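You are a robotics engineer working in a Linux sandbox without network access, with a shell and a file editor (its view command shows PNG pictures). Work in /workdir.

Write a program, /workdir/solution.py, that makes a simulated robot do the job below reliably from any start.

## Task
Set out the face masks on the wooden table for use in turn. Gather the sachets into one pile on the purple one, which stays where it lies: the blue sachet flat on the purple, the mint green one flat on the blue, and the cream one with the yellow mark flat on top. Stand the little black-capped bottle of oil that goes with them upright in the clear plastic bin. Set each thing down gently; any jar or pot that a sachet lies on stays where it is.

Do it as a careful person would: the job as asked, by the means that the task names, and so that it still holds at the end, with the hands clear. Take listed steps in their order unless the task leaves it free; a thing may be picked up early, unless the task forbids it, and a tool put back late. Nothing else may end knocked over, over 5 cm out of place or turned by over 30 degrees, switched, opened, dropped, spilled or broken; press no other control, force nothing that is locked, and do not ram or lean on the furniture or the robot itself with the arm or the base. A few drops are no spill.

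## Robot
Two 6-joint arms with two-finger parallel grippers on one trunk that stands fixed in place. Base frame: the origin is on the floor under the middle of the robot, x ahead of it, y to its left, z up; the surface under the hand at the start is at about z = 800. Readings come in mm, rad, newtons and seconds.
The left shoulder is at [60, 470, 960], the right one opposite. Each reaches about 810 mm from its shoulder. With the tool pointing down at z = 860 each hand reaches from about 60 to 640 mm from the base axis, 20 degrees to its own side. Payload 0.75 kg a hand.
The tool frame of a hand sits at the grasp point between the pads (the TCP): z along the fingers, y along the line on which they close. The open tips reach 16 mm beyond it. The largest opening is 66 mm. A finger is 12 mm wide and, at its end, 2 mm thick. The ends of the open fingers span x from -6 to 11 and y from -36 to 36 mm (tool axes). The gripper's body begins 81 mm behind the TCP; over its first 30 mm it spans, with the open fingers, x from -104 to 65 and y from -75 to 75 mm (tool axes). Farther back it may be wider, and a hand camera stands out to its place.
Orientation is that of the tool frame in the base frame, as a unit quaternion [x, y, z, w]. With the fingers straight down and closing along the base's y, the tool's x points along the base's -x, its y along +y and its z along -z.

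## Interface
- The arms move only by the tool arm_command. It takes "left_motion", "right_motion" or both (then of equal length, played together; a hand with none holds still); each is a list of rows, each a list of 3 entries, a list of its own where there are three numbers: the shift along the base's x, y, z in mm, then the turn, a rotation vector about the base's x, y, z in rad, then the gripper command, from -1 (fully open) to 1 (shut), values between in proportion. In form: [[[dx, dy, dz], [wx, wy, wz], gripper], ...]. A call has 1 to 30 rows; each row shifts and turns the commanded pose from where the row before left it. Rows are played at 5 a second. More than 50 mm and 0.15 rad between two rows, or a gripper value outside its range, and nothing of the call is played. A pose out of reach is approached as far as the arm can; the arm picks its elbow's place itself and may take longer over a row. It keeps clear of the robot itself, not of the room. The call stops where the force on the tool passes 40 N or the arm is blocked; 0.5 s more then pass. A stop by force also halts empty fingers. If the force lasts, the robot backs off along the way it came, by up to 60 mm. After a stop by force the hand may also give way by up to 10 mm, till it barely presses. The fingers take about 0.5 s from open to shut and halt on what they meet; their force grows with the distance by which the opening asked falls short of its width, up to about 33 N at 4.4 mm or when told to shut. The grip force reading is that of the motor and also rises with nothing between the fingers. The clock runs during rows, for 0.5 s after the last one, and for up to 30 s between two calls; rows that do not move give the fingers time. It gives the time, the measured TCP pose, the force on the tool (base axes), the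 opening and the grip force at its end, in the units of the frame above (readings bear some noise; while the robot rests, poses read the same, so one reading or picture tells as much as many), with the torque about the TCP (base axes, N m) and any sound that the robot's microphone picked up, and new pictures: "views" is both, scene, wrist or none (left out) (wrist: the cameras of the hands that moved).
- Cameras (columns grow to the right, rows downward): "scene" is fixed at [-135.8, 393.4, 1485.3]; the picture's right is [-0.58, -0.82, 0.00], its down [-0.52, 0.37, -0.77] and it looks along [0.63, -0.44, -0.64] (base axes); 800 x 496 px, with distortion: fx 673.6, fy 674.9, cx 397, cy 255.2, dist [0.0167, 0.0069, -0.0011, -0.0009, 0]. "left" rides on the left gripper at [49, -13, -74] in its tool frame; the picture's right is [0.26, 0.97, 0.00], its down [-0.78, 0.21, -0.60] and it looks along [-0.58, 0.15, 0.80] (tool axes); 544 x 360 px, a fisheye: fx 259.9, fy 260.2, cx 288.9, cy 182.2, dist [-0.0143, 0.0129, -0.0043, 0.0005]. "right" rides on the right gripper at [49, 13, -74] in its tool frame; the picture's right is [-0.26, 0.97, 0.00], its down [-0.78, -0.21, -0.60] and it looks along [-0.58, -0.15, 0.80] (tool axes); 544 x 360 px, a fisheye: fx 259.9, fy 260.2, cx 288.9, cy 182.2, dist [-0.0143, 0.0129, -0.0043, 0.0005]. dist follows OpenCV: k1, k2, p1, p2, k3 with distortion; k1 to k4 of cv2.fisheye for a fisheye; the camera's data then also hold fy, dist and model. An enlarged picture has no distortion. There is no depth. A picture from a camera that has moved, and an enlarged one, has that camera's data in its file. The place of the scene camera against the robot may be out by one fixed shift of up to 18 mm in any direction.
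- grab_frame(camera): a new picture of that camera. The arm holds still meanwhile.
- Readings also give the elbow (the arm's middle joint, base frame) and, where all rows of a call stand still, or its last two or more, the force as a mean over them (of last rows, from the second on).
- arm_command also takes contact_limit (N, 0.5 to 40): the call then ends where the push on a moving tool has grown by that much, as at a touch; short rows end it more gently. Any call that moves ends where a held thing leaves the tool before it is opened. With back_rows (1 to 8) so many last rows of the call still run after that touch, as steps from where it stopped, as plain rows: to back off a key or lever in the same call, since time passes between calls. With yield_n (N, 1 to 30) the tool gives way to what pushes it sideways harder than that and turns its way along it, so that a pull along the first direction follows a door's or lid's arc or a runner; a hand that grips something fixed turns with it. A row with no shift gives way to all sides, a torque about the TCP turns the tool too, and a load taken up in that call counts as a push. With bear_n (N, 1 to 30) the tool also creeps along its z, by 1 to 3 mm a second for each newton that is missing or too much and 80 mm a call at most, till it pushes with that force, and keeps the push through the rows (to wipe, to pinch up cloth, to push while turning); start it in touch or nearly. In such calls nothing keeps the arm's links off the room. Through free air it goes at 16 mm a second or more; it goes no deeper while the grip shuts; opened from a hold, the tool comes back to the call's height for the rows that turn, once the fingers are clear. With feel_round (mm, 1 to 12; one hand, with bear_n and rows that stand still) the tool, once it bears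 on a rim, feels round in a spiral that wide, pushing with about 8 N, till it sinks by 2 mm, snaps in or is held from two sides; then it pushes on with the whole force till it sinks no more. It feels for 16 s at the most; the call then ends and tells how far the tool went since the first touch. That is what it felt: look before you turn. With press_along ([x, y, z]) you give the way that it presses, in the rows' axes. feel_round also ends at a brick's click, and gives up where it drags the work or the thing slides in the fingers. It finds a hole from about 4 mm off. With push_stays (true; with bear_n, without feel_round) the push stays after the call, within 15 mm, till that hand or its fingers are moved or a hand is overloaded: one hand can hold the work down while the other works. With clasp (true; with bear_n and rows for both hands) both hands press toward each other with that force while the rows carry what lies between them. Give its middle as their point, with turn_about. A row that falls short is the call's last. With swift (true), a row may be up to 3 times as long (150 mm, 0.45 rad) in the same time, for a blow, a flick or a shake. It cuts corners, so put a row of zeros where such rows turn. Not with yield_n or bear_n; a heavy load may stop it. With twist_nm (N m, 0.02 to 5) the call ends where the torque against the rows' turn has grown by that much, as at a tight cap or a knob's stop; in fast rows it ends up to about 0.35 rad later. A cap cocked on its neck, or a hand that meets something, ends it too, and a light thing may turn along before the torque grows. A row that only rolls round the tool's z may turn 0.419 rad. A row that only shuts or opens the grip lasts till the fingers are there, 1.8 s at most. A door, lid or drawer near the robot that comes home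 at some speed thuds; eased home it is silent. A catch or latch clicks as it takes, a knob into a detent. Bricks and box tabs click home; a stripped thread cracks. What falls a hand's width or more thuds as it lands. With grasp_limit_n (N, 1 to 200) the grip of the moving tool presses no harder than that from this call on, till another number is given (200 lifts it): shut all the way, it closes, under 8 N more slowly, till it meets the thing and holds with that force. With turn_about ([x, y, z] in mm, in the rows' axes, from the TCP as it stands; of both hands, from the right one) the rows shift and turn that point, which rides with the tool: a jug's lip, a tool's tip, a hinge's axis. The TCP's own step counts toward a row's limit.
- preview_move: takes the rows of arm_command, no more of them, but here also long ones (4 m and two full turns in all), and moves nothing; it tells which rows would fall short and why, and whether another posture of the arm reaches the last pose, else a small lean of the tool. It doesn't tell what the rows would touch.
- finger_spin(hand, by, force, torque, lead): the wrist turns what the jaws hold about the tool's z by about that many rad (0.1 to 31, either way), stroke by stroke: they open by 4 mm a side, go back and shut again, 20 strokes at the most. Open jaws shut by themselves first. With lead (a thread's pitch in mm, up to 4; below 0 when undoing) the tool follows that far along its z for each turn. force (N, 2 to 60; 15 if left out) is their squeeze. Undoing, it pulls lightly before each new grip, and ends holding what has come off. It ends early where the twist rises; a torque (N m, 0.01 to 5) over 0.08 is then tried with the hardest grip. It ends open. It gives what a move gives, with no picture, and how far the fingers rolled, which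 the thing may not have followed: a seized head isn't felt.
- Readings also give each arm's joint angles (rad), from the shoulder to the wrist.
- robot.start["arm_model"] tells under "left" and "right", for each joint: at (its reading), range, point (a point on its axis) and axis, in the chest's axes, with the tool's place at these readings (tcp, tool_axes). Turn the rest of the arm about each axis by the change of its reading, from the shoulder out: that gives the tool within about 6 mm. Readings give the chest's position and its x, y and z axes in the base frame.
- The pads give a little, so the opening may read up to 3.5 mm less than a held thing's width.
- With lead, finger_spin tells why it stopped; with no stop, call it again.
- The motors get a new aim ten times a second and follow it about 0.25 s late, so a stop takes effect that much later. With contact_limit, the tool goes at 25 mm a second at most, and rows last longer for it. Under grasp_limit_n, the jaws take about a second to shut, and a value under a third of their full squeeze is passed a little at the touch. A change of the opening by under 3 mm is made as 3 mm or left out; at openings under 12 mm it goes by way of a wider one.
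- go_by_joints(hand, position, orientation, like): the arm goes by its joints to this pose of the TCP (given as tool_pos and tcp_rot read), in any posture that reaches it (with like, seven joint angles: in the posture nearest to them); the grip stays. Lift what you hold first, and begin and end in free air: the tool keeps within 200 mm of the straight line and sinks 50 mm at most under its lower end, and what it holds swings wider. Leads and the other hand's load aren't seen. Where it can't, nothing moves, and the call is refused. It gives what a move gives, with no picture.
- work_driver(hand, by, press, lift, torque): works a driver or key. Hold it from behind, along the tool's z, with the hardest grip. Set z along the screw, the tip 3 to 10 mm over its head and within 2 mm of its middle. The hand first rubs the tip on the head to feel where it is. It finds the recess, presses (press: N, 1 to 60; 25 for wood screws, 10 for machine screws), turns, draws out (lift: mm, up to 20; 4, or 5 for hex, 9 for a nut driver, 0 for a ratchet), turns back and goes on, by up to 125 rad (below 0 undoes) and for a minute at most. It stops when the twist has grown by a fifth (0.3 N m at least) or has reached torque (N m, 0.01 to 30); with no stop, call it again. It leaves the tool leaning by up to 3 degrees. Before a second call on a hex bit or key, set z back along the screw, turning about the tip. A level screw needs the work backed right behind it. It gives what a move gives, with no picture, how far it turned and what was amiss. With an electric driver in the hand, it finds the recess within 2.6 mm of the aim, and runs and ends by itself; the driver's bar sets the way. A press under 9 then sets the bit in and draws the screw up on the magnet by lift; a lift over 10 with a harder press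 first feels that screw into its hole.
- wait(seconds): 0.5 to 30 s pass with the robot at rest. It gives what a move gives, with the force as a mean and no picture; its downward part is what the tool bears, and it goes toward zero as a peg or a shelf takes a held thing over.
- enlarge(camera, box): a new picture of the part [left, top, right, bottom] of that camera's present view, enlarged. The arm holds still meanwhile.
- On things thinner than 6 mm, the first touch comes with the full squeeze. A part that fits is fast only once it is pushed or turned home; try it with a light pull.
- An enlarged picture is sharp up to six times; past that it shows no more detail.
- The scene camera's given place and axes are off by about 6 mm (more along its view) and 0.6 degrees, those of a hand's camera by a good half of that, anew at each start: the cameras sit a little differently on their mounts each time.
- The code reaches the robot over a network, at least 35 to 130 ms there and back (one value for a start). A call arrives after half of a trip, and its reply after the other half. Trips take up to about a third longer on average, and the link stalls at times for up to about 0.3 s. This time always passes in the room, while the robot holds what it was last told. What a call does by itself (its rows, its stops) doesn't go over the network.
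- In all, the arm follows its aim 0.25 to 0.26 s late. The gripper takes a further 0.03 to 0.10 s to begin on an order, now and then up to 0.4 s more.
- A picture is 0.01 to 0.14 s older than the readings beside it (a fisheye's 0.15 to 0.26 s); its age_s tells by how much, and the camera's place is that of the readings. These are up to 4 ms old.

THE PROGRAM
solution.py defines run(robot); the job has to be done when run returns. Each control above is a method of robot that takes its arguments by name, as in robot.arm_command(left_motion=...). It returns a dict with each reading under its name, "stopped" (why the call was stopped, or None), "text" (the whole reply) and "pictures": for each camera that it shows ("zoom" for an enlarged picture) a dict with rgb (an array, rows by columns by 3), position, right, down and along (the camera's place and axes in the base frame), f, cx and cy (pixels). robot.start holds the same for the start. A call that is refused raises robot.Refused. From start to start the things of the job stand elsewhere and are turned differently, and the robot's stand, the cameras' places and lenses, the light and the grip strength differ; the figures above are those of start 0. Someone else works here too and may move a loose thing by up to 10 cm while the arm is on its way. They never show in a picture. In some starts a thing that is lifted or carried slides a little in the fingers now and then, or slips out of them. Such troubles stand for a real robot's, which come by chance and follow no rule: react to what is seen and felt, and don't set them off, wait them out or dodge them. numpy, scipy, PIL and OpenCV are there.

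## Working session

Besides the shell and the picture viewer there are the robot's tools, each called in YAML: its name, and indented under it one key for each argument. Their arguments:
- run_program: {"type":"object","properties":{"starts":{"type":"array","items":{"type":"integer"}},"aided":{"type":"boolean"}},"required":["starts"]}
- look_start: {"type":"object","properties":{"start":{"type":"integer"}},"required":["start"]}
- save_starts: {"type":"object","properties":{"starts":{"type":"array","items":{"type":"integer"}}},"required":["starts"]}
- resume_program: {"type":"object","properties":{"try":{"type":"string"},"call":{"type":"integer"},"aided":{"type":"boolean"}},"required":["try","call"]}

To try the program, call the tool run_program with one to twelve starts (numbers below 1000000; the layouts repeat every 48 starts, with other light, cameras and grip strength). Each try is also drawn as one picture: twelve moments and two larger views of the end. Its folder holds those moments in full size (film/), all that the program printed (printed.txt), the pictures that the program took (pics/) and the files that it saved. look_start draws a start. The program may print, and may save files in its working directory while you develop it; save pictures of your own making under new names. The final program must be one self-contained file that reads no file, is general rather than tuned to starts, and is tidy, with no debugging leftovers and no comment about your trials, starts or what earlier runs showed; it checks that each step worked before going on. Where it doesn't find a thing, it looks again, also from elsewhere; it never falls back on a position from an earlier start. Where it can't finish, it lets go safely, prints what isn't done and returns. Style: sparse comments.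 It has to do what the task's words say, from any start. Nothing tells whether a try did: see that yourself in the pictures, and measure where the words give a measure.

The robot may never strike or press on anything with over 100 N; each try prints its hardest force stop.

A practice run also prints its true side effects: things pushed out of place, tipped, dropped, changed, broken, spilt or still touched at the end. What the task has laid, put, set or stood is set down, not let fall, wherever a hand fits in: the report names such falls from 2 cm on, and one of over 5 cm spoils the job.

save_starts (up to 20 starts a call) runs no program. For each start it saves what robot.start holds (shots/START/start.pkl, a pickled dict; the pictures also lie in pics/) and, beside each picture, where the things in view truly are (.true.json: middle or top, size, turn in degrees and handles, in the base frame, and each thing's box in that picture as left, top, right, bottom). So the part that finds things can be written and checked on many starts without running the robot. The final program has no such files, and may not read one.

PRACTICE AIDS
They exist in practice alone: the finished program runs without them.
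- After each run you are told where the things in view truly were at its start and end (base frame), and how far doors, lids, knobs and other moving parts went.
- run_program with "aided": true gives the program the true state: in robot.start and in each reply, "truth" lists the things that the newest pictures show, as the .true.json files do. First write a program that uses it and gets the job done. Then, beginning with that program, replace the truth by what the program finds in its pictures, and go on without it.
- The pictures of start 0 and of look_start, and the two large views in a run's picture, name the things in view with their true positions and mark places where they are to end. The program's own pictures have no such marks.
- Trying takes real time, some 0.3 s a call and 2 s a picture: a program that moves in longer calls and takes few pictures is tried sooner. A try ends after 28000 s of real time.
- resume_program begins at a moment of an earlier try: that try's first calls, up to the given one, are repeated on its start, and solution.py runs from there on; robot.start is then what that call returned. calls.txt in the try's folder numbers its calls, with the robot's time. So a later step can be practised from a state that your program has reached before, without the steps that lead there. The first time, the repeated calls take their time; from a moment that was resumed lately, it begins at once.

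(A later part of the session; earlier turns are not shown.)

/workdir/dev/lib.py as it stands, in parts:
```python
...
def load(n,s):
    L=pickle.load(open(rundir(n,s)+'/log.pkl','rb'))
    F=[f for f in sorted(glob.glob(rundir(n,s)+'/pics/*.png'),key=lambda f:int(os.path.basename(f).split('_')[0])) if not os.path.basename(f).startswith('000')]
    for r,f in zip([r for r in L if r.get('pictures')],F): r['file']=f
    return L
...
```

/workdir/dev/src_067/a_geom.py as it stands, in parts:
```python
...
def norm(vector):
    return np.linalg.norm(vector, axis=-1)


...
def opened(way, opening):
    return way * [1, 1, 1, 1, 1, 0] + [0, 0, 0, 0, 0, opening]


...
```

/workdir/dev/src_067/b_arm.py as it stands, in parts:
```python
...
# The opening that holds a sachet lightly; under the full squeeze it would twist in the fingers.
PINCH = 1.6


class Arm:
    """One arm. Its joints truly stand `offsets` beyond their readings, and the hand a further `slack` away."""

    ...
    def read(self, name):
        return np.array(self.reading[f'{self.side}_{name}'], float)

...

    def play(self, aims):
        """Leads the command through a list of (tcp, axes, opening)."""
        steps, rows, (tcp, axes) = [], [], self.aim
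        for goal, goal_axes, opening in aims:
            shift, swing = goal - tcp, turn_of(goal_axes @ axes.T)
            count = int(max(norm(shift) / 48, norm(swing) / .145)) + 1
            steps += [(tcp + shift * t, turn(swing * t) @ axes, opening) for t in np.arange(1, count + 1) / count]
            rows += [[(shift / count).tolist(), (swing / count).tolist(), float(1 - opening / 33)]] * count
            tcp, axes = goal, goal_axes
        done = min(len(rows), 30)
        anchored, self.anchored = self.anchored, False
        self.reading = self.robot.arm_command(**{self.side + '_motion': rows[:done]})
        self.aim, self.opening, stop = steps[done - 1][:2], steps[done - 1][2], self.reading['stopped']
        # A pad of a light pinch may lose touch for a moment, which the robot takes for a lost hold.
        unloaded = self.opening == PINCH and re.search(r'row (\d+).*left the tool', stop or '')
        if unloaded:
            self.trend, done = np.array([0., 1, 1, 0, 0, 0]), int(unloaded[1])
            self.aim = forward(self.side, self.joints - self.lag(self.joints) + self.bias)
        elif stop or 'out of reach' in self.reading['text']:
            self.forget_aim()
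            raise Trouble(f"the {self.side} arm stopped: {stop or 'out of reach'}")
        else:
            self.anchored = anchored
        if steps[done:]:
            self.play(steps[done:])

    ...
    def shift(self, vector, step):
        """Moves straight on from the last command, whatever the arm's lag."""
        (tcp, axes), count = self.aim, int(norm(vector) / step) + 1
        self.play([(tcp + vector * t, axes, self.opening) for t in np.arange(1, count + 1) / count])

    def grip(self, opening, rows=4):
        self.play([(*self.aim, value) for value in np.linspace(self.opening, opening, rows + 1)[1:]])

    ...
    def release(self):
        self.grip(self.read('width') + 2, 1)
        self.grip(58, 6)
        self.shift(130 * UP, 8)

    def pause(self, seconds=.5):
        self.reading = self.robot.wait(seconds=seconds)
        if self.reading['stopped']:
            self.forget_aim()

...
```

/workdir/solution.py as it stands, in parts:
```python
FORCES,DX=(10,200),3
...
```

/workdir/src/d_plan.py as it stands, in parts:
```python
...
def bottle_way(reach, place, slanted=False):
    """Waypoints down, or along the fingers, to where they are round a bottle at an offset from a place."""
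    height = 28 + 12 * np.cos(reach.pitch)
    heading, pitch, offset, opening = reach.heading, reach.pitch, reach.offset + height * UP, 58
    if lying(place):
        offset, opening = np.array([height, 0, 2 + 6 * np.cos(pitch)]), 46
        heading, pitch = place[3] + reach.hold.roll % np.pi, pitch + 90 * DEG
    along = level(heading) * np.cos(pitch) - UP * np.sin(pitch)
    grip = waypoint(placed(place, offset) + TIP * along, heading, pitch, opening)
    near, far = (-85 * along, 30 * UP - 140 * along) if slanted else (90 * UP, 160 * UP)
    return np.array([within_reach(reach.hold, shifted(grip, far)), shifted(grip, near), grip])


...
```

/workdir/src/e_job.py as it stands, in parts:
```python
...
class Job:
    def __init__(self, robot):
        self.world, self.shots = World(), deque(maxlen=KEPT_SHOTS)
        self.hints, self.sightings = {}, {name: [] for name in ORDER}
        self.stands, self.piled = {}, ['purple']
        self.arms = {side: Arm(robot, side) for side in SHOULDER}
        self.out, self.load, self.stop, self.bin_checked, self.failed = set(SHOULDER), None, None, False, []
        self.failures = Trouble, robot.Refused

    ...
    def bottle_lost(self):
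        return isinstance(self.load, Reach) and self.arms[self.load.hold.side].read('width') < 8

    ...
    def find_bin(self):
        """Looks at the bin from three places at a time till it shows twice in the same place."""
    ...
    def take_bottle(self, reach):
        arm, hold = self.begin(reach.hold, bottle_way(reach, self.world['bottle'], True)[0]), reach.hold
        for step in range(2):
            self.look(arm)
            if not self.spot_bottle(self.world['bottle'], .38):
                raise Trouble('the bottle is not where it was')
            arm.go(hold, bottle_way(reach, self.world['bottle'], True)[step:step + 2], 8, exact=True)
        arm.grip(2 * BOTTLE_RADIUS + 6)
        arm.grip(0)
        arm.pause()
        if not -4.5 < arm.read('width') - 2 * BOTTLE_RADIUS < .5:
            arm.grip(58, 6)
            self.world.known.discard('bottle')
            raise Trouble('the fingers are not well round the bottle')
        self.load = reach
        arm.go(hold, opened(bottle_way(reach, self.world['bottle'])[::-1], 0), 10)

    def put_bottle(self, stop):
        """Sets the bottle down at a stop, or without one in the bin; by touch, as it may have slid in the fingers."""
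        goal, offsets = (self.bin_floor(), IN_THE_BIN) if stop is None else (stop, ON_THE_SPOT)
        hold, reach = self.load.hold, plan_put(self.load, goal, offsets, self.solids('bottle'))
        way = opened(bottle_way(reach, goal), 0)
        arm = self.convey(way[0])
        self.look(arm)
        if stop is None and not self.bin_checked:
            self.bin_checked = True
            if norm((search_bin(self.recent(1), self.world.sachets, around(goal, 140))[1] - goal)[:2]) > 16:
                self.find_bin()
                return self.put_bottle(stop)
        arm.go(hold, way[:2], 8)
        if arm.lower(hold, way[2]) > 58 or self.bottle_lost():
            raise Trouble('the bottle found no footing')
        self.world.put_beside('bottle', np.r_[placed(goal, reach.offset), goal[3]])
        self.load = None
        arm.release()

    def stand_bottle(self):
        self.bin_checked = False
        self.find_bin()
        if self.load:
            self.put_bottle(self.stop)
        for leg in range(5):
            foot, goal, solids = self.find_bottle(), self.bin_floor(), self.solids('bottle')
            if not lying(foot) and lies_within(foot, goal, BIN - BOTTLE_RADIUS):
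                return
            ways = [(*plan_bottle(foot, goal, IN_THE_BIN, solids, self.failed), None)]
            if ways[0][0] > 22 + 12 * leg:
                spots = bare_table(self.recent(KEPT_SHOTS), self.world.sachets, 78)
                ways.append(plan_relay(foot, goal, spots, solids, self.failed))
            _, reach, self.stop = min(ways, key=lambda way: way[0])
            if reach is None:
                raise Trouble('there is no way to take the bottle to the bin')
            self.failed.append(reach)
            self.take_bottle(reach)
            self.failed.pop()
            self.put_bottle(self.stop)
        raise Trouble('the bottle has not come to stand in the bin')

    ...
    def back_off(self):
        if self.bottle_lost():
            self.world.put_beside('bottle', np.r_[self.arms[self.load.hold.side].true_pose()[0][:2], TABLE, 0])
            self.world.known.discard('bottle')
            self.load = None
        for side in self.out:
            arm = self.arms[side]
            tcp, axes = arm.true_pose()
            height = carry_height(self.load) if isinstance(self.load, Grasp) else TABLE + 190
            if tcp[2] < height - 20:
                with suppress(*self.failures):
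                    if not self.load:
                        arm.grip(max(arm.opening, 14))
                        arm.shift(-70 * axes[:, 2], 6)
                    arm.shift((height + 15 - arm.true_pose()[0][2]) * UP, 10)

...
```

resume_program:
  try: "072_start539"
  call: 191
  aided: true

```text
start 539: the program ran to its end; ended at 359 s after 5 calls; force stops 0; side effects: oil bottle is still touched; picture: runs/080_start539/film.png
truly, at the start (base frame, mm): oil dropper bottle middle [450.0, 120.0, 840.0], turned -90.0 degrees; clear organiser bin top [550.0, -101.0, 803.0], turned 176.0 degrees; face mask sachet middle [420.0, -20.0, 897.0], turned -90.0 degrees; face mask sachet middle [628.0, 154.0, 802.0], turned -69.0 degrees; face mask sachet middle [630.0, 330.0, 855.0], turned -90.0 degrees; face mask sachet middle [430.0, 260.0, 855.0], turned -90.0 degrees; cotton bud pot middle [420.0, -20.0, 847.0], turned -90.0 degrees; lid middle [450.0, 120.0, 874.0], turned -90.0 degrees; clay mask jar middle [430.0, 260.0, 825.0], turned -90.0 degrees; clear organiser bin middle [550.0, -101.0, 837.0], turned 176.0 degrees; face cream jar middle [630.0, 330.0, 825.0], turned -90.0 degrees
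truly, at the end (base frame, mm): oil dropper bottle middle [365.0, 51.0, 1000.0], turned -104.0 degrees; clear organiser bin top [550.0, -101.0, 803.0], turned 176.0 degrees; face mask sachet middle [637.0, 146.0, 807.0]; face mask sachet middle [628.0, 154.0, 802.0], turned -69.0 degrees; face mask sachet middle [633.0, 157.0, 811.0]; face mask sachet middle [628.0, 153.0, 815.0]; lid middle [364.0, 52.0, 1034.0], turned -104.0 degrees; cotton bud pot middle [420.0, -25.0, 847.0], turned -88.0 degrees; lid middle [430.0, 260.0, 848.0], turned -90.0 degrees; clay mask jar middle [430.0, 260.0, 825.0], turned -90.0 degrees; clear organiser bin middle [550.0, -101.0, 837.0], turned 176.0 degrees; lid middle [630.0, 330.0, 848.0], turned -90.0 degrees; face cream jar middle [630.0, 330.0, 825.0], turned -90.0 degrees
grip [370.0, 46.2, 831.8] w 30.7 f 5.0  [([362.0, 47.0, 840.0], 0)]
lift [370.7, 49.7, 1009.0] w 30.7 f 4.5  [([365.0, 51.0, 999.0], 1)]
end [370.8, 49.6, 1009.1] w 30.7 f 4.9  [([365.0, 51.0, 1000.0], 1)]
```

```bash
cd /workdir; (echo "FORCE,DX,DZ=200,0,0"; cat dev/probe.py) > solution.py
```

```text
(no output)
```

resume_program:
  try: "072_start539"
  call: 191
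  aided: true

```text
start 539: the program ran to its end; ended at 359 s after 5 calls; force stops 0; side effects: oil bottle is still touched; picture: runs/081_start539/film.png
truly, at the start (base frame, mm): oil dropper bottle middle [450.0, 120.0, 840.0], turned -90.0 degrees; clear organiser bin top [550.0, -101.0, 803.0], turned 176.0 degrees; face mask sachet middle [420.0, -20.0, 897.0], turned -90.0 degrees; face mask sachet middle [628.0, 154.0, 802.0], turned -69.0 degrees; face mask sachet middle [630.0, 330.0, 855.0], turned -90.0 degrees; face mask sachet middle [430.0, 260.0, 855.0], turned -90.0 degrees; cotton bud pot middle [420.0, -20.0, 847.0], turned -90.0 degrees; lid middle [450.0, 120.0, 874.0], turned -90.0 degrees; clay mask jar middle [430.0, 260.0, 825.0], turned -90.0 degrees; clear organiser bin middle [550.0, -101.0, 837.0], turned 176.0 degrees; face cream jar middle [630.0, 330.0, 825.0], turned -90.0 degrees
truly, at the end (base frame, mm): oil dropper bottle middle [362.0, 51.0, 1012.0], turned -103.0 degrees; clear organiser bin top [550.0, -101.0, 803.0], turned 176.0 degrees; face mask sachet middle [637.0, 146.0, 807.0]; face mask sachet middle [628.0, 154.0, 802.0], turned -69.0 degrees; face mask sachet middle [633.0, 157.0, 811.0]; face mask sachet middle [628.0, 153.0, 815.0]; lid middle [360.0, 51.0, 1047.0], turned -103.0 degrees; cotton bud pot middle [420.0, -25.0, 847.0], turned -88.0 degrees; lid middle [430.0, 260.0, 848.0], turned -90.0 degrees; clay mask jar middle [430.0, 260.0, 825.0], turned -90.0 degrees; clear organiser bin middle [550.0, -101.0, 837.0], turned 176.0 degrees; lid middle [630.0, 330.0, 848.0], turned -90.0 degrees; face cream jar middle [630.0, 330.0, 825.0], turned -90.0 degrees
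grip [370.1, 46.3, 831.9] w 30.0 f 32.6  [([362.0, 47.0, 840.0], 0)]
lift [370.5, 49.5, 1009.1] w 30.0 f 32.0  [([362.0, 51.0, 1012.0], 4)]
end [370.5, 49.4, 1009.4] w 30.0 f 32.4  [([362.0, 51.0, 1012.0], 4)]
```

```bash
cd /workdir; (echo "FORCE,DX,DZ=200,-12,0"; cat dev/probe.py) > solution.py
```

```text
(no output)
```

resume_program:
  try: "072_start539"
  call: 191
  aided: true

```text
start 539: the program ran to its end; ended at 360 s after 6 calls; force stops 0; side effects: oil bottle is still touched; picture: runs/082_start539/film.png
truly, at the start (base frame, mm): oil dropper bottle middle [450.0, 120.0, 840.0], turned -90.0 degrees; clear organiser bin top [550.0, -101.0, 803.0], turned 176.0 degrees; face mask sachet middle [420.0, -20.0, 897.0], turned -90.0 degrees; face mask sachet middle [628.0, 154.0, 802.0], turned -69.0 degrees; face mask sachet middle [630.0, 330.0, 855.0], turned -90.0 degrees; face mask sachet middle [430.0, 260.0, 855.0], turned -90.0 degrees; cotton bud pot middle [420.0, -20.0, 847.0], turned -90.0 degrees; lid middle [450.0, 120.0, 874.0], turned -90.0 degrees; clay mask jar middle [430.0, 260.0, 825.0], turned -90.0 degrees; clear organiser bin middle [550.0, -101.0, 837.0], turned 176.0 degrees; face cream jar middle [630.0, 330.0, 825.0], turned -90.0 degrees
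truly, at the end (base frame, mm): oil dropper bottle middle [364.0, 51.0, 1024.0], turned -101.0 degrees; clear organiser bin top [550.0, -101.0, 803.0], turned 176.0 degrees; face mask sachet middle [637.0, 146.0, 807.0]; face mask sachet middle [628.0, 154.0, 802.0], turned -69.0 degrees; face mask sachet middle [633.0, 157.0, 811.0]; face mask sachet middle [628.0, 153.0, 815.0]; lid middle [363.0, 51.0, 1058.0], turned -101.0 degrees; cotton bud pot middle [420.0, -25.0, 847.0], turned -88.0 degrees; lid middle [430.0, 260.0, 848.0], turned -90.0 degrees; clay mask jar middle [430.0, 260.0, 825.0], turned -90.0 degrees; clear organiser bin middle [550.0, -101.0, 837.0], turned 176.0 degrees; lid middle [630.0, 330.0, 848.0], turned -90.0 degrees; face cream jar middle [630.0, 330.0, 825.0], turned -90.0 degrees
grip [358.4, 44.6, 825.6] w 30.4 f 32.5  [([362.0, 46.0, 840.0], 1)]
lift [359.2, 49.3, 1008.5] w 30.4 f 32.7  [([363.0, 51.0, 1023.0], 0)]
end [359.2, 49.5, 1008.7] w 30.4 f 32.7  [([364.0, 51.0, 1024.0], 0)]
```

```bash
cd /workdir; cp dev/final_072.py solution.py
```

```text
(no output)
```

```bash
cd /workdir; md5sum solution.py; cat > dev/probe.py <<'E'
import numpy as np
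def run(robot):
    S={'r':robot.start}
    def bot(): return [t for t in S['r'].get('truth') or [] if 'bottle' in t['name']][0]
    def rel(): return np.array(bot()['centre'])-S['r']['right_tool_pos']
    def cmd(rows,**k): S['r']=robot.arm_command(right_motion=rows,**k); return S['r'].get('stopped')
    def goto(p,g):
        for _ in range(4):
            d=p-np.array(S['r']['right_tool_pos'])
            if np.linalg.norm(d)<2: break
            n=int(np.linalg.norm(d)/10)+1
            cmd([[(d/n).tolist(),Z,g]]*n)
    Z=[0,0,0]; O=1-58/33
    for i in range(12):
        F=FORCES[i%len(FORCES)]
        c=np.array(bot()['centre']); goto(np.array([c[0]+DX,c[1],830.]),O)
        cmd([[Z,Z,1-v/33] for v in (53,48,43,38)])
        cmd([[Z,Z,1-v/33] for v in (28,19,9,0)],grasp_limit_n=F)
        S['r']=robot.wait(seconds=.5); r0=rel(); p0=np.array(S['r']['right_tool_pos']); out=['F%d'%F,'w%.1f'%S['r']['right_width']]
        for rows in ([[[0,0,28],Z,1]]+[[[0,0,10],Z,1]]*15,[[[10,12,0],Z,1]]*10+[[[-10,-12,0],Z,1]]*10):
            st=cmd(rows); d=rel()-r0
            out.append('(%d %d t%d w%.1f)'%(d[0],d[2],bot()['tilt'],S['r']['right_width']))
            if st: out.append(st[:20]+' z%d'%S['r']['right_tool_pos'][2]); break
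        if not st:
            goto(p0+[0,0,-d[2]+25],1); d=rel()-r0; out.append('(%d %d t%d)'%(d[0],d[2],bot()['tilt']))
            goto(p0+[0,0,-d[2]-1],1)
        cmd([[Z,Z,1-v/33] for v in (34,40,46,52,58)]); S['r']=robot.wait(seconds=1)
        print(*out,'end t%d'%bot()['tilt'])
        if bot()['tilt']>20: break
E
(echo "FORCES,DX=(10,200),3"; cat dev/probe.py) > solution.py
```

```text
2a0c78e94bf75def553234fb0f46463b  solution.py
```

resume_program:
  try: "072_start539"
  call: 191
  aided: true

```text
start 539: the program ran to its end; ended at 384 s after 20 calls; force stops 0; side effects: oil bottle tipped; oil bottle was dropped, not set down; picture: runs/083_start539/film.png
truly, at the start (base frame, mm): oil dropper bottle middle [450.0, 120.0, 840.0], turned -90.0 degrees; clear organiser bin top [550.0, -101.0, 803.0], turned 176.0 degrees; face mask sachet middle [420.0, -20.0, 897.0], turned -90.0 degrees; face mask sachet middle [628.0, 154.0, 802.0], turned -69.0 degrees; face mask sachet middle [630.0, 330.0, 855.0], turned -90.0 degrees; face mask sachet middle [430.0, 260.0, 855.0], turned -90.0 degrees; cotton bud pot middle [420.0, -20.0, 847.0], turned -90.0 degrees; lid middle [450.0, 120.0, 874.0], turned -90.0 degrees; clay mask jar middle [430.0, 260.0, 825.0], turned -90.0 degrees; clear organiser bin middle [550.0, -101.0, 837.0], turned 176.0 degrees; face cream jar middle [630.0, 330.0, 825.0], turned -90.0 degrees
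truly, at the end (base frame, mm): clear organiser bin top [550.0, -101.0, 803.0], turned 176.0 degrees; face mask sachet middle [637.0, 146.0, 807.0]; face mask sachet middle [628.0, 154.0, 802.0], turned -69.0 degrees; face mask sachet middle [633.0, 157.0, 811.0]; face mask sachet middle [628.0, 153.0, 815.0]; cotton bud pot middle [420.0, -25.0, 847.0], turned -88.0 degrees; lid middle [430.0, 260.0, 848.0], turned -90.0 degrees; clay mask jar middle [430.0, 260.0, 825.0], turned -90.0 degrees; clear organiser bin middle [550.0, -101.0, 837.0], turned 176.0 degrees; lid middle [630.0, 330.0, 848.0], turned -90.0 degrees; face cream jar middle [630.0, 330.0, 825.0], turned -90.0 degrees
F10 w30.7 (0 0 t0 w30.7) (2 0 t0 w30.7) (0 0 t0) end t0
F200 w30.0 (-160 -894 t91 w0.0) stopped in row 13 (r z944 end t91
```

resume_program:
  try: "072_start571"
  call: 192
  aided: true

```text
start 571: the program ran to its end; ended at 365 s after 10 calls; force stops 0; side effects: oil bottle tipped; oil bottle was dropped, not set down; oil dropper bottle was let fall 76 cm into its place; picture: runs/084_start571/film.png
truly, at the start (base frame, mm): oil dropper bottle middle [450.0, 121.0, 840.0], turned -90.0 degrees; clear organiser bin top [592.0, -66.0, 803.0], turned -177.0 degrees; face mask sachet middle [420.0, -19.0, 897.0], turned -90.0 degrees; face mask sachet middle [646.0, 169.0, 802.0], turned -170.0 degrees; face mask sachet middle [630.0, 331.0, 855.0], turned -90.0 degrees; face mask sachet middle [430.0, 261.0, 855.0], turned -90.0 degrees; lid middle [450.0, 121.0, 874.0], turned -90.0 degrees; cotton bud pot middle [420.0, -19.0, 847.0], turned -90.0 degrees; clay mask jar middle [430.0, 261.0, 825.0], turned -90.0 degrees; clear organiser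 bin middle [592.0, -66.0, 837.0], turned -177.0 degrees; face cream jar middle [630.0, 331.0, 825.0], turned -90.0 degrees
truly, at the end (base frame, mm): oil dropper bottle middle [115.0, 152.0, 61.0], turned 68.0 degrees; clear organiser bin top [592.0, -66.0, 803.0], turned -177.0 degrees; face mask sachet middle [652.0, 165.0, 807.0]; face mask sachet middle [646.0, 169.0, 802.0], turned -170.0 degrees; face mask sachet middle [645.0, 166.0, 811.0]; face mask sachet middle [644.0, 163.0, 815.0]; cotton bud pot middle [420.0, -24.0, 847.0], turned -88.0 degrees; lid middle [430.0, 258.0, 848.0], turned -90.0 degrees; clay mask jar middle [430.0, 258.0, 825.0], turned -90.0 degrees; clear organiser bin middle [592.0, -66.0, 837.0], turned -177.0 degrees; lid middle [630.0, 327.0, 848.0], turned -89.0 degrees; face cream jar middle [630.0, 327.0, 825.0], turned -89.0 degrees
truly, parts that move: dial turns from 0 (shut) to 355 (open) degrees: 0 at the start, 0 to 0 on the way, 0 at the end
F10 w30.6 (-257 -847 t90 w0.0) stopped in row 8 (ri z896 end t91
```

```bash
cd /workdir; cp dev/final_072.py solution.py
```

```text
(no output)
```

```bash
cd /workdir; python - <<'E'
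s=open('dev/probe.py').read()
s=s.replace("cmd([[Z,Z,1-v/33] for v in (28,19,9,0)],grasp_limit_n=F)","G=1-F/33; cmd([[Z,Z,1-v/33] for v in np.linspace(38,F,5)[1:]])")
s=s.replace("[[[0,0,28],Z,1]]+[[[0,0,10],Z,1]]*15,[[[10,12,0],Z,1]]*10+[[[-10,-12,0],Z,1]]*10","[[[0,0,28],Z,G]]+[[[0,0,10],Z,G]]*15,[[[10,12,0],Z,G]]*10+[[[-10,-12,0],Z,G]]*10")
s=s.replace("25],1)","25],G)").replace("-1],1)","-1],G)").replace("'w%.1f'%S['r']['right_width']]","'w%.1f f%d'%(S['r']['right_width'],S['r']['right_finger_force'])]")
s=s.replace("print(*out,'end t%d'%bot()['tilt'])","print(*out,'end t%d'%bot()['tilt'],bot()['centre'])")
open('dev/probe.py','w').write(s)
E
(echo "FORCES,DX=(28,),3"; cat dev/probe.py) > solution.py
```

```text
(no output)
```

resume_program:
  try: "072_start539"
  call: 191
  aided: true

```text
start 539: the program ran to its end; ended at 601 s after 158 calls; force stops 0; side effects: none; picture: runs/085_start539/film.png
truly, at the start (base frame, mm): oil dropper bottle middle [450.0, 120.0, 840.0], turned -90.0 degrees; clear organiser bin top [550.0, -101.0, 803.0], turned 176.0 degrees; face mask sachet middle [420.0, -20.0, 897.0], turned -90.0 degrees; face mask sachet middle [628.0, 154.0, 802.0], turned -69.0 degrees; face mask sachet middle [630.0, 330.0, 855.0], turned -90.0 degrees; face mask sachet middle [430.0, 260.0, 855.0], turned -90.0 degrees; cotton bud pot middle [420.0, -20.0, 847.0], turned -90.0 degrees; lid middle [450.0, 120.0, 874.0], turned -90.0 degrees; clay mask jar middle [430.0, 260.0, 825.0], turned -90.0 degrees; clear organiser bin middle [550.0, -101.0, 837.0], turned 176.0 degrees; face cream jar middle [630.0, 330.0, 825.0], turned -90.0 degrees
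truly, at the end (base frame, mm): oil dropper bottle middle [366.0, 63.0, 840.0], turned -105.0 degrees; clear organiser bin top [550.0, -101.0, 803.0], turned 176.0 degrees; face mask sachet middle [637.0, 146.0, 807.0]; face mask sachet middle [628.0, 154.0, 802.0], turned -69.0 degrees; face mask sachet middle [633.0, 157.0, 811.0]; face mask sachet middle [628.0, 153.0, 815.0]; lid middle [366.0, 63.0, 874.0], turned -105.0 degrees; cotton bud pot middle [420.0, -25.0, 847.0], turned -88.0 degrees; clay mask jar middle [430.0, 260.0, 825.0], turned -90.0 degrees; lid middle [430.0, 260.0, 848.0], turned -90.0 degrees; clear organiser bin middle [550.0, -101.0, 837.0], turned 176.0 degrees; face cream jar middle [630.0, 330.0, 825.0], turned -90.0 degrees; lid middle [630.0, 330.0, 848.0], turned -90.0 degrees
F28 w30.7 f15 (0 0 t0 w30.7) (2 0 t0 w30.7) (0 0 t0) end t0 [362.0, 48.0, 840.0]
F28 w30.4 f13 (1 0 t0 w30.4) (2 0 t0 w30.4) (0 0 t0) end t0 [362.0, 50.0, 840.0]
F28 w30.4 f14 (0 0 t1 w30.4) (1 1 t1 w30.4) (0 0 t1) end t0 [362.0, 51.0, 840.0]
F28 w30.4 f15 (1 0 t0 w30.4) (2 0 t0 w30.4) (0 -1 t0) end t0 [363.0, 53.0, 840.0]
F28 w30.4 f15 (1 0 t0 w30.4) (1 0 t0 w30.4) (0 0 t0) end t0 [362.0, 56.0, 840.0]
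F28 w30.4 f14 (1 0 t0 w30.4) (1 0 t0 w30.4) (0 0 t0) end t0 [363.0, 57.0, 840.0]
F28 w30.4 f15 (0 0 t0 w30.4) (0 0 t0 w30.4) (0 0 t0) end t0 [363.0, 58.0, 840.0]
F28 w30.4 f14 (0 1 t0 w30.4) (0 1 t0 w30.4) (0 0 t0) end t0 [363.0, 58.0, 840.0]
F28 w30.4 f15 (1 0 t0 w30.4) (1 0 t0 w30.4) (0 0 t0) end t0 [364.0, 61.0, 840.0]
F28 w30.4 f14 (0 0 t0 w30.4) (1 0 t0 w30.4) (0 0 t0) end t0 [364.0, 61.0, 840.0]
F28 w30.4 f15 (0 -2 t1 w30.4) (0 -2 t1 w30.4) (0 -2 t1) end t0 [365.0, 63.0, 840.0]
F28 w30.4 f14 (1 -2 t1 w30.4) (1 -2 t1 w30.4) (0 -3 t1) end t0 [366.0, 63.0, 840.0]
```

resume_program:
  try: "072_start571"
  call: 192
  aided: true

```text
start 571: the program ran to its end; ended at 601 s after 169 calls; force stops 0; side effects: none; picture: runs/086_start571/film.png
truly, at the start (base frame, mm): oil dropper bottle middle [450.0, 121.0, 840.0], turned -90.0 degrees; clear organiser bin top [592.0, -66.0, 803.0], turned -177.0 degrees; face mask sachet middle [420.0, -19.0, 897.0], turned -90.0 degrees; face mask sachet middle [646.0, 169.0, 802.0], turned -170.0 degrees; face mask sachet middle [630.0, 331.0, 855.0], turned -90.0 degrees; face mask sachet middle [430.0, 261.0, 855.0], turned -90.0 degrees; lid middle [450.0, 121.0, 874.0], turned -90.0 degrees; cotton bud pot middle [420.0, -19.0, 847.0], turned -90.0 degrees; clay mask jar middle [430.0, 261.0, 825.0], turned -90.0 degrees; clear organiser bin middle [592.0, -66.0, 837.0], turned -177.0 degrees; face cream jar middle [630.0, 331.0, 825.0], turned -90.0 degrees
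truly, at the end (base frame, mm): oil dropper bottle middle [378.0, 73.0, 840.0], turned -104.0 degrees; clear organiser bin top [592.0, -66.0, 803.0], turned -177.0 degrees; face mask sachet middle [652.0, 165.0, 807.0]; face mask sachet middle [646.0, 169.0, 802.0], turned -170.0 degrees; face mask sachet middle [645.0, 166.0, 811.0]; face mask sachet middle [644.0, 163.0, 815.0]; lid middle [378.0, 73.0, 874.0], turned -104.0 degrees; cotton bud pot middle [420.0, -24.0, 847.0], turned -88.0 degrees; lid middle [430.0, 258.0, 848.0], turned -90.0 degrees; clay mask jar middle [430.0, 258.0, 825.0], turned -90.0 degrees; clear organiser bin middle [592.0, -66.0, 837.0], turned -177.0 degrees; lid middle [630.0, 327.0, 848.0], turned -89.0 degrees; face cream jar middle [630.0, 327.0, 825.0], turned -89.0 degrees
F28 w30.6 f13 (0 0 t0 w30.6) (0 0 t0 w30.6) (0 0 t0) end t0 [373.0, 53.0, 840.0]
F28 w30.6 f14 (0 -2 t1 w30.2) (0 -2 t1 w30.2) (0 -2 t1) end t0 [373.0, 54.0, 840.0]
F28 w30.2 f12 (0 -1 t0 w30.2) (0 -2 t0 w30.2) (0 -2 t0) end t0 [374.0, 54.0, 840.0]
F28 w30.2 f14 (1 0 t0 w30.2) (0 0 t0 w30.2) (0 0 t1) end t0 [374.0, 55.0, 840.0]
F28 w30.2 f14 (0 -2 t0 w30.2) (0 -2 t0 w30.2) (1 -3 t1) end t0 [374.0, 54.0, 840.0]
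F28 w30.2 f11 (0 0 t0 w30.2) (0 0 t0 w30.2) (0 -3 t1) end t0 [376.0, 58.0, 840.0]
F28 w30.2 f12 (1 -22 t1 w30.6) (1 -22 t1 w30.6) (0 -25 t2) end t0 [376.0, 57.0, 840.0]
F28 w30.2 f12 (1 -13 t2 w30.2) (1 -13 t2 w30.2) (0 -13 t1) end t0 [378.0, 62.0, 840.0]
F28 w30.2 f13 (0 0 t0 w30.2) (0 0 t0 w30.2) (0 0 t0) end t0 [378.0, 65.0, 840.0]
F28 w30.2 f13 (0 0 t0 w30.2) (0 0 t0 w30.2) (0 0 t0) end t0 [378.0, 68.0, 840.0]
F28 w30.2 f13 (0 0 t0 w30.2) (0 0 t0 w30.2) (0 0 t0) end t0 [378.0, 70.0, 840.0]
F28 w30.2 f11 (0 0 t0 w30.2) (0 0 t0 w30.2) (0 0 t1) end t0 [378.0, 73.0, 840.0]
```

```bash
cd /workdir; cp dev/final_072.py solution.py
```

```text
(no output)
```

```bash
cd /workdir; python - <<'E'
import pickle,glob,re,collections,numpy as np
C=collections.Counter(); F=collections.defaultdict(list); n=0
for f in sorted(glob.glob('runs/0[3-7]*/log.pkl')):
    try: L=pickle.load(open(f,'rb'))
    except Exception as e: continue
    n+=1
    for r in L:
        t=r.get('text') or ''
        for l in t.split('\n'):
            if 'out of reach' in l: print(f[5:18],r['n'],len(list(r['kw'].values())[0]),l[:230])
        if r.get('call')=='arm_command':
            for sd in('left','right'):
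                m=r['kw'].get(sd+'_motion')
                if m:
                    o=33*(1-m[-1][2]); w=r[sd+'_width']; fo=r[sd+'_finger_force']
                    if 36<o<40 or 22<o<26: F[sd,'free%d'%round(o)].append((w-o,fo))
                    if o==0 and w>20: F[sd,'shut'].append((w,fo))
print(n)
for k,v in sorted(F.items()):
    v=np.array(v); print(k,len(v),np.percentile(v,[0,2,50,98,100],axis=0).T.round(1).tolist())
E
```

```text
030_start31/l 55 17 right hand out of reach, approached as far as the arm can: row 13 (row 13: the arm is stretched; short by 8.0 mm and 0.0 rad)
047_start23/l 47 9 right hand out of reach, approached as far as the arm can: row 7 (row 7: the arm is stretched; short by 11.0 mm and 0.0 rad)
057_start5025 28 7 right hand out of reach, approached as far as the arm can: row 3 (row 3: the arm is stretched; short by 7.0 mm and 0.0 rad)
057_start5039 84 10 left hand out of reach, approached as far as the arm can: row 5 (row 5: the arm is stretched; short by 6.0 mm and 0.0 rad)
057_start5039 91 10 left hand out of reach, approached as far as the arm can: row 5 (row 5: the arm is stretched; short by 7.0 mm and 0.0 rad)
057_start5039 98 13 left hand out of reach, approached as far as the arm can: row 6 (row 6: the arm is stretched; short by 10.0 mm and 0.0 rad)
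057_start5039 116 1 left hand out of reach, approached as far as the arm can: row 1 (row 1: the arm is stretched; short by 0.0 mm and 0.07 rad)
070_start530/ 150 12 right hand out of reach, approached as far as the arm can: row 7 (row 7: the arm is stretched; short by 11.0 mm and 0.0 rad)
197
('left', 'free24') 1092 [[-0.6, -0.5, 0.0, 0.5, 0.6], [0.0, 0.0, 0.1, 0.6, 1.1]]
('left', 'free38') 30 [[-1.1, -1.0, -0.2, 1.0, 1.8], [0.0, 0.0, 0.0, 0.7, 0.7]]
('left', 'shut') 539 [[22.2, 29.7, 30.1, 31.0, 31.0], [1.9, 19.2, 29.3, 32.9, 33.2]]
('right', 'free24') 261 [[-0.6, -0.5, -0.1, 0.6, 0.6], [0.0, 0.0, 0.1, 0.6, 1.0]]
('right', 'free38') 111 [[-0.6, -0.5, 0.0, 0.5, 1.7], [0.0, 0.0, 0.0, 0.2, 4.4]]
('right', 'free39') 1 [[-0.1, -0.1, -0.1, -0.1, -0.1], [0.6, 0.6, 0.6, 0.6, 0.6]]
('right', 'shut') 2039 [[23.1, 29.4, 30.7, 31.1, 37.0], [3.3, 19.2, 31.0, 33.1, 33.6]]
```

```bash
cd /workdir; cat src/c_x_search.py
```

```text
# ---------------------------------------------------------------- searching the table

CELL = 2.5
PLAN = np.stack(np.meshgrid(np.arange(120, 900, CELL), np.arange(-560, 680, CELL), 0., indexing='ij'), -1)[:, :, 0]


def rim_distance(points, half, radius):
    """How far points lie outside a rounded rectangle."""
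    corner = np.abs(points[..., :2]) - half[:2] + radius
    return norm(np.maximum(corner, 0)) + np.minimum(corner.max(-1), 0) - radius


def from_above(shot, evidence, height, sachets):
    """What a picture holds for each cell of a level plane; nothing where that is hidden."""
    points = PLAN + height * UP
    return sample(evidence * shot.clear, shot.pixels(points)) * ~shot.covered(points, sachets)


def tabletop(shots, sachets):
    """For each cell, 1 if it mostly shows wood or lies behind a sachet."""
    points, votes = PLAN + TABLE * UP, -.1
    for shot in shots:
        pixels = shot.pixels(points)
        table = np.maximum(sample(shot.wood(), pixels), shot.covered(points, sachets))
        votes += sample(shot.clear, pixels) * (table - .45)
    return (cv2.blur(votes, (31, 31)) > 0).astype(np.float32)


def against_table(shot, evidence, height, world):
    """As from above, but only where the table is the background, for the floor is cluttered with dark things."""
    behind = shot.eye + (PLAN - shot.eye) * (TABLE - shot.eye[2]) / (height - shot.eye[2])
    cells = (behind - PLAN[0, 0])[..., 1::-1] / CELL
    return from_above(shot, evidence, height, world.sachets) * sample(world.table, cells)


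def around(place, reach):
    return norm(PLAN[..., :2] - place[:2]) < reach


def best_match(layers, yaws, allowed=True):
    """The score, x, y and yaw at which (map, template as a function of local points) pairs match best."""
    best, reach = (-np.inf,), np.arange(-52, 53) * CELL
    window = np.stack(np.meshgrid(reach, reach, 0., indexing='ij'), -1)[:, :, 0]
    for yaw in yaws:
        scores = sum(cv2.filter2D(values, -1, template(window @ about(2, yaw)).astype(np.float32),
                                  borderType=cv2.BORDER_CONSTANT) for values, template in layers)
        cell = np.unravel_index(np.argmax(np.where(allowed, scores, -np.inf)), scores.shape)
        best = max(best, (scores[cell], *PLAN[cell][:2], yaw))
    return best


def band(half, radius, inner, outer, ahead=0.):
    """A template for the mean between two distances from a shape's rim."""
    def template(points):
        distance = rim_distance(points - [ahead, 0, 0], half, radius)
        within = (distance > inner) & (distance < outer)
        return within / within.sum()
    return template


def drawn(half, radius):
    def template(points):
        line = np.maximum(1 - np.abs(rim_distance(points, half, radius)) / 3, 0)
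        return line / line.sum()
    return template


def search_sachet(shot, name, heights, others):
    """The best score and place for each height, best first."""
    found, inside, outside = [], shot.printed(name) - .3, .3 - shot.member(name)
    for height in heights:
        layers = [(from_above(shot, inside, height, others), band(SACHET, 8, -99, -1)),
                  (from_above(shot, outside, height, others), band(SACHET, 8, 3, 17))]
        score, x, y, yaw = best_match(layers, np.arange(0, 180, 12) * DEG)
        found.append((score, np.array([x, y, height, yaw])))
    return sorted(found, key=lambda item: -item[0])


def search_standing(shots, world, allowed=True):
    """Both ends of the bottle's black cap are matched, so that a slanted view doesn't shift it."""
    values = np.mean([against_table(shot, shot.black() - .3, TABLE + BOTTLE_HEIGHT - depth, world)
                      for shot in shots for depth in (1, CAP_HEIGHT - 2)], 0)
    cap = np.full(2, CAP_RADIUS), CAP_RADIUS
    score, x, y, _ = best_match([(values, band(*cap, -99, -1)), (-values, band(*cap, 3, 14))], [0], allowed)
    return score, np.array([x, y, TABLE, 0])


def search_lying(shots, world, allowed):
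    """The place of a bottle on its side is that of its foot, turned towards its cap."""
    layers, height = [], TABLE + BOTTLE_RADIUS
    for evidence, half, ahead in ((Shot.black, [CAP_HEIGHT / 2, CAP_RADIUS], BOTTLE_HEIGHT - CAP_HEIGHT / 2),
                                  (Shot.glass, [24, BOTTLE_RADIUS], 26)):
        values = .46 * np.mean([against_table(shot, evidence(shot) - .3, height, world) for shot in shots], 0)
        layers += [(values, band(np.array(half), 3, -99, -1, ahead)), (-values, band(np.array(half), 3, 3, 12, ahead))]
    score, x, y, yaw = best_match(layers, np.arange(0, 360, 8) * DEG, allowed)
    return score, np.array([x, y, height, yaw])


def search_bin(shots, sachets, allowed=True):
    lines = [(shot, shot.lines(sachets)) for shot in shots]
    layers = [(np.mean([from_above(*pair, TABLE + height, sachets) for pair in lines], 0), drawn(half, 16))
              for height, half in ((2 * BIN[2] - 3, BIN - 1), (BIN_FLOOR, BIN - 10))]
    rough = best_match(layers, np.arange(0, 180, 3) * DEG, allowed)[3]
    score, x, y, yaw = best_match(layers, rough + np.arange(-2, 3) * DEG, allowed)
    return score, np.array([x, y, TABLE + BIN[2], yaw])


def bare_table(shots, sachets, width):
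    """Points on the table round which a whole square shows nothing but wood."""
    wood = np.max([from_above(shot, shot.wood(), TABLE, sachets) for shot in shots], 0)
    return PLAN[::6, ::6][cv2.blur(wood, (int(width / CELL),) * 2)[::6, ::6] > .97] + TABLE * UP
```

```bash
cd /workdir; cp -r src dev/src_072; python - <<'E'
import re
def sub(f,a,b,n=1):
    s=open(f).read(); assert s.count(a)>=1,(f,a); 
    if n==1: assert s.count(a)==1,(f,a,s.count(a))
    open(f,'w').write(s.replace(a,b))
f='src/b_arm.py'
sub(f,"""PINCH = 1.6
""","""PINCH = 1.6
# Fingers that shut any further than this on the bottle follow its shoulder when it slides, and squeeze it out.
CLASP = 2 * BOTTLE_RADIUS - 4
WIDE = 58.
""")
sub(f,'''    def play(self, aims):
        """Leads the command through a list of (tcp, axes, opening)."""''','''    def play(self, aims, strict=True):
        """Leads the command through a list of (tcp, axes, opening); if strict, all of them have to be in reach."""''')
sub(f,"""        # A pad of a light pinch may lose touch for a moment, which the robot takes for a lost hold.
""","""        short = 'out of reach' in self.reading['text']
        # A pad of a light pinch may lose touch for a moment, which the robot takes for a lost hold.
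""")
sub(f,"elif stop or 'out of reach' in self.reading['text']:","elif stop or short and strict:")
sub(f,"""            self.anchored = anchored
        if steps[done:]:
            self.play(steps[done:])""","""            self.anchored = anchored and not short
        if steps[done:]:
            self.play(steps[done:], strict)""")
sub(f,"for t in np.arange(1, count + 1) / count])\n\n    def grip","for t in np.arange(1, count + 1) / count], False)\n\n    def grip")
sub(f,"np.linspace(self.opening, opening, rows + 1)[1:]])","np.linspace(self.opening, opening, rows + 1)[1:]], False)")
sub(f,"self.grip(58, 6)","self.grip(WIDE, 6)")
f='src/d_plan.py'
sub(f,"reach.offset + height * UP, 58","reach.offset + height * UP, WIDE")
f='src/e_job.py'
sub(f,"return isinstance(self.load, Reach) and self.arms[self.load.hold.side].read('width') < 8",
 "return isinstance(self.load, Reach) and self.arms[self.load.hold.side].read('finger_force') < 2")
sub(f,"""        arm.grip(0)
        arm.pause()
        if not -4.5 < arm.read('width') - 2 * BOTTLE_RADIUS < .5:
            arm.grip(58, 6)
""","""        arm.grip(CLASP)
        arm.pause()
        if arm.read('finger_force') < 4 or not CLASP + 1 < arm.read('width') < CLASP + 4.5:
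""")
sub(f,"[::-1], 0), 10)","[::-1], CLASP), 10)")
sub(f,"opened(bottle_way(reach, goal), 0)","opened(bottle_way(reach, goal), CLASP)")
sub(f,"""                    if not self.load:
                        arm.grip(max(arm.opening, 14))
                        arm.shift(-70 * axes[:, 2], 6)
""","""                    if not self.load and self.bottling:
                        arm.grip(WIDE, 6)
                    elif not self.load:
                        arm.grip(max(arm.opening, 14))
                        arm.shift(-70 * axes[:, 2], 6)
""")
sub(f,"""        self.out, self.load, self.stop, self.bin_checked, self.failed = set(SHOULDER), None, None, False, []
""","""        self.out, self.load, self.stop, self.failed = set(SHOULDER), None, None, []
        self.bottling = self.bin_checked = False
""")
sub(f,"""        self.bin_checked = False
        self.find_bin()""","""        self.bottling, self.bin_checked = True, False
        self.find_bin()""")
E
diff -r dev/src_072 src; cat dev/topple.py; sed -n 1,82p src/c_world.py
```

```text
diff -r dev/src_072/b_arm.py src/b_arm.py
6a7,9
> # Fingers that shut any further than this on the bottle follow its shoulder when it slides, and squeeze it out.
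> CLASP = 2 * BOTTLE_RADIUS - 4
> WIDE = 58.
61,62c64,65
<     def play(self, aims):
<         """Leads the command through a list of (tcp, axes, opening)."""
---
>     def play(self, aims, strict=True):
>         """Leads the command through a list of (tcp, axes, opening); if strict, all of them have to be in reach."""
73a77
>         short = 'out of reach' in self.reading['text']
79c83
<         elif stop or 'out of reach' in self.reading['text']:
---
>         elif stop or short and strict:
83c87
<             self.anchored = anchored
---
>             self.anchored = anchored and not short
85c89
<             self.play(steps[done:])
---
>             self.play(steps[done:], strict)
140c144
<         self.play([(tcp + vector * t, axes, self.opening) for t in np.arange(1, count + 1) / count])
---
>         self.play([(tcp + vector * t, axes, self.opening) for t in np.arange(1, count + 1) / count], False)
143c147
<         self.play([(*self.aim, value) for value in np.linspace(self.opening, opening, rows + 1)[1:]])
---
>         self.play([(*self.aim, value) for value in np.linspace(self.opening, opening, rows + 1)[1:]], False)
169c173
<         self.grip(58, 6)
---
>         self.grip(WIDE, 6)
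diff -r dev/src_072/d_plan.py src/d_plan.py
320c320
<     heading, pitch, offset, opening = reach.heading, reach.pitch, reach.offset + height * UP, 58
---
>     heading, pitch, offset, opening = reach.heading, reach.pitch, reach.offset + height * UP, WIDE
diff -r dev/src_072/e_job.py src/e_job.py
17c17,18
<         self.out, self.load, self.stop, self.bin_checked, self.failed = set(SHOULDER), None, None, False, []
---
>         self.out, self.load, self.stop, self.failed = set(SHOULDER), None, None, []
>         self.bottling = self.bin_checked = False
62c63
<         return isinstance(self.load, Reach) and self.arms[self.load.hold.side].read('width') < 8
---
>         return isinstance(self.load, Reach) and self.arms[self.load.hold.side].read('finger_force') < 2
338c339
<         arm.grip(0)
---
>         arm.grip(CLASP)
340,341c341
<         if not -4.5 < arm.read('width') - 2 * BOTTLE_RADIUS < .5:
<             arm.grip(58, 6)
---
>         if arm.read('finger_force') < 4 or not CLASP + 1 < arm.read('width') < CLASP + 4.5:
345c345
<         arm.go(hold, opened(bottle_way(reach, self.world['bottle'])[::-1], 0), 10)
---
>         arm.go(hold, opened(bottle_way(reach, self.world['bottle'])[::-1], CLASP), 10)
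351c351
<         way = opened(bottle_way(reach, goal), 0)
---
>         way = opened(bottle_way(reach, goal), CLASP)
367c367
<         self.bin_checked = False
---
>         self.bottling, self.bin_checked = True, False
401c401,403
<                     if not self.load:
---
>                     if not self.load and self.bottling:
>                         arm.grip(WIDE, 6)
>                     elif not self.load:


_sb=Job.stand_bottle
def _stand(self):
    if not getattr(self,'toppled',0):
        self.toppled=1
        foot=self.find_bottle(); rng=np.random.default_rng(int(abs(self.arms['left'].robot.start['left_ft_force'][0]*1e3+foot[0]*77+foot[1]*1234)))
        for k in range(40):
            yaw=rng.uniform(0,2*np.pi); side=rng.choice(['left','right']); hold=Hold(str(side),0); h=bearing(hold.side,foot)
            P=lambda d,z: waypoint(np.r_[foot[:2],TABLE+z]+d*level(yaw),h,85*DEG,0)
            way=np.array([P(-35,190),P(-35,62),P(28,62),P(28,190)])
            if way_cost(hold,way,self.solids('bottle'))<12: break
        arm=self.begin(hold,way[0]); arm.go(hold,way[:2],exact=True); arm.go(hold,way[1:3],5); arm.go(hold,way[2:]); arm.grip(66)
        print('\nTOPPLE %d'%(yaw/DEG),end=' ')
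    _sb(self)
Job.stand_bottle=_stand
_fb=Job.find_bottle
def _find(self):
    r=_fb(self); T=[t for t in TAP.truth or [] if t['name']=='oil dropper bottle']
    mid=r[:3]+(40*level(r[3]) if lying(r) else 40*UP)
    print('[%s %s err %s #%d]'%('L%d'%(r[3]/DEG) if lying(r) else 'S',mid[:2].round(),(mid-T[0]['centre']).round() if T else '?',TAP.n),end=' '); return r
Job.find_bottle=_find


# ---------------------------------------------------------------- the estimate of the scene

SLOTS = {'left': slice(0, 12), 'right': slice(12, 24),
         **{name: slice(24 + 4 * i, 28 + 4 * i) for i, name in enumerate(ORDER + ('bottle', 'bin'))}}
ARM_DOUBT = [.02, .008, .01, .04, .03, .025] + [2.5] * 3 + [.005] * 3
SLACK_DOUBT = np.array([1.3] * 3 + [.004] * 3)


class World:
    """One Gaussian estimate of the arms' calibration and the things' places, bettered by each picture."""

    def __init__(self):
        self.mean, self.known, self.table = np.zeros(48), set(), None
        self.spread = np.diag(np.r_[ARM_DOUBT, ARM_DOUBT, np.ones(24)] ** 2)

    def __getitem__(self, name):
        return self.mean[SLOTS[name]].copy()

    def put(self, name, place, doubt):
        slot = SLOTS[name]
        self.spread[slot], self.spread[:, slot] = 0, 0
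        self.mean[slot], self.spread[slot, slot] = place, np.diag(np.square(doubt))
        self.known.add(name)

    def put_beside(self, name, place):
        """Notes a thing so that it shares in later corrections to the purple sachet's place."""
        self.put(name, place, [1, 1, 1, .01])
        own, other = np.r_[SLOTS[name]][:2], np.r_[SLOTS['purple']][:2]
        self.spread[own] += self.spread[other]
        self.spread[:, own] += self.spread[:, other]

    def copy(self):
        twin = World()
        twin.mean, twin.spread = self.mean.copy(), self.spread.copy()
        twin.known, twin.table = set(self.known), self.table
        return twin

    def doubt(self, name):
        return np.sqrt(self.spread.diagonal()[SLOTS[name]])

    @property
    def sachets(self):
        return {name: self[name] for name in ORDER if name in self.known}

    def aim(self, shot):
        shot.slack = np.zeros(6)
        shot.calibrate(self[shot.side])
        span = np.clip(3 * self.doubt(shot.side)[3:6].max(), .025, .14)
        shot.slack = shot.align(self.sachets, span)
        shot.calibrate(self[shot.side])

    def update(self, shot, names, reaches=(16, 10, 5, 3)):
        """Fits the estimate to the outlines of the named things; tells for each which outline points fit."""
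        if not names:
            return {}
        expected = np.r_[self.mean, np.zeros(6)]
        used = np.concatenate([np.r_[SLOTS[name]] for name in (shot.side, *names)] + [np.arange(48, 54)])
        firmness = np.diag(np.r_[np.zeros(48), SLACK_DOUBT ** -2])
        firmness[:48, :48] = np.linalg.inv(self.spread)

        def misses(trial):
            self.mean, shot.slack = trial[:48], trial[48:]
            shot.calibrate(self[shot.side])
            return [((shot.pixels(placed(self[name], EDGE[found])) - pixels) * normals).sum(1)
                    for name, (found, pixels, normals) in edges.items()]

        values = np.r_[self.mean, shot.slack]
        for reach in reaches:
            edges = {name: shot.sachet_edges(name, self.sachets, reach) for name in names}
            for _ in range(3):
                miss = np.concatenate(misses(values))
                slope = np.zeros((54, len(miss)))
                slope[used] = [(np.concatenate(misses(values + step)) - miss) / 1e-5
                               for step in np.eye(54)[used] * 1e-5]
                weighted = slope / (1 + (5 * miss / reach) ** 2)
                curvature = firmness + weighted @ slope.T
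                values = values - np.linalg.solve(curvature, weighted @ miss + firmness @ (values - expected))
            left_over = misses(values)
        self.spread = np.linalg.inv(curvature)[:48, :48]
        return {name: edges[name][0][np.abs(miss) < 1.2] for name, miss in zip(names, left_over)}
```

```bash
cd /workdir; python - <<'E'
f='src/e_job.py'; s=open(f).read()
a="        return isinstance(self.load, Reach) and self.arms[self.load.hold.side].read('finger_force') < 2\n"
b="""        arm = self.arms[self.load.hold.side] if isinstance(self.load, Reach) else None
        return bool(arm) and arm.read('finger_force') < 2 and arm.read('width') < CLASP + 1
"""
assert a in s; open(f,'w').write(s.replace(a,b))
E
cat > dev/spy_slide.py <<'E'


def _slide():
    S={}
    def bot():
        T=[t for t in TAP.truth or [] if t['name']=='oil dropper bottle' and 'centre' in t]
        return (np.array(T[0]['centre']),T[0].get('tilt')) if T else (np.zeros(3),-1)
    _pause=Arm.pause
    def pause(self,*a):
        _pause(self,*a)
        if self.opening==CLASP and 'z' not in S: S['z']=bot()[0][2]-self.read('tool_pos')[2]; print('f%d'%self.read('finger_force'),end=' ')
    Arm.pause=pause
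    _rel=Arm.release
    def release(self):
        c,t=bot(); print('slid%d t%d'%(c[2]-self.read('tool_pos')[2]-S.pop('z',0),t),end=' '); _rel(self); print('t%d'%bot()[1],end=' ')
    Arm.release=release
    _tb=Job.take_bottle
    def tb(self,r): S.pop('z',0); _tb(self,r)
    Job.take_bottle=tb
_slide()
E
dev/mk.sh dev/spy.py dev/spy_slide.py
```

```text
(no output)
```

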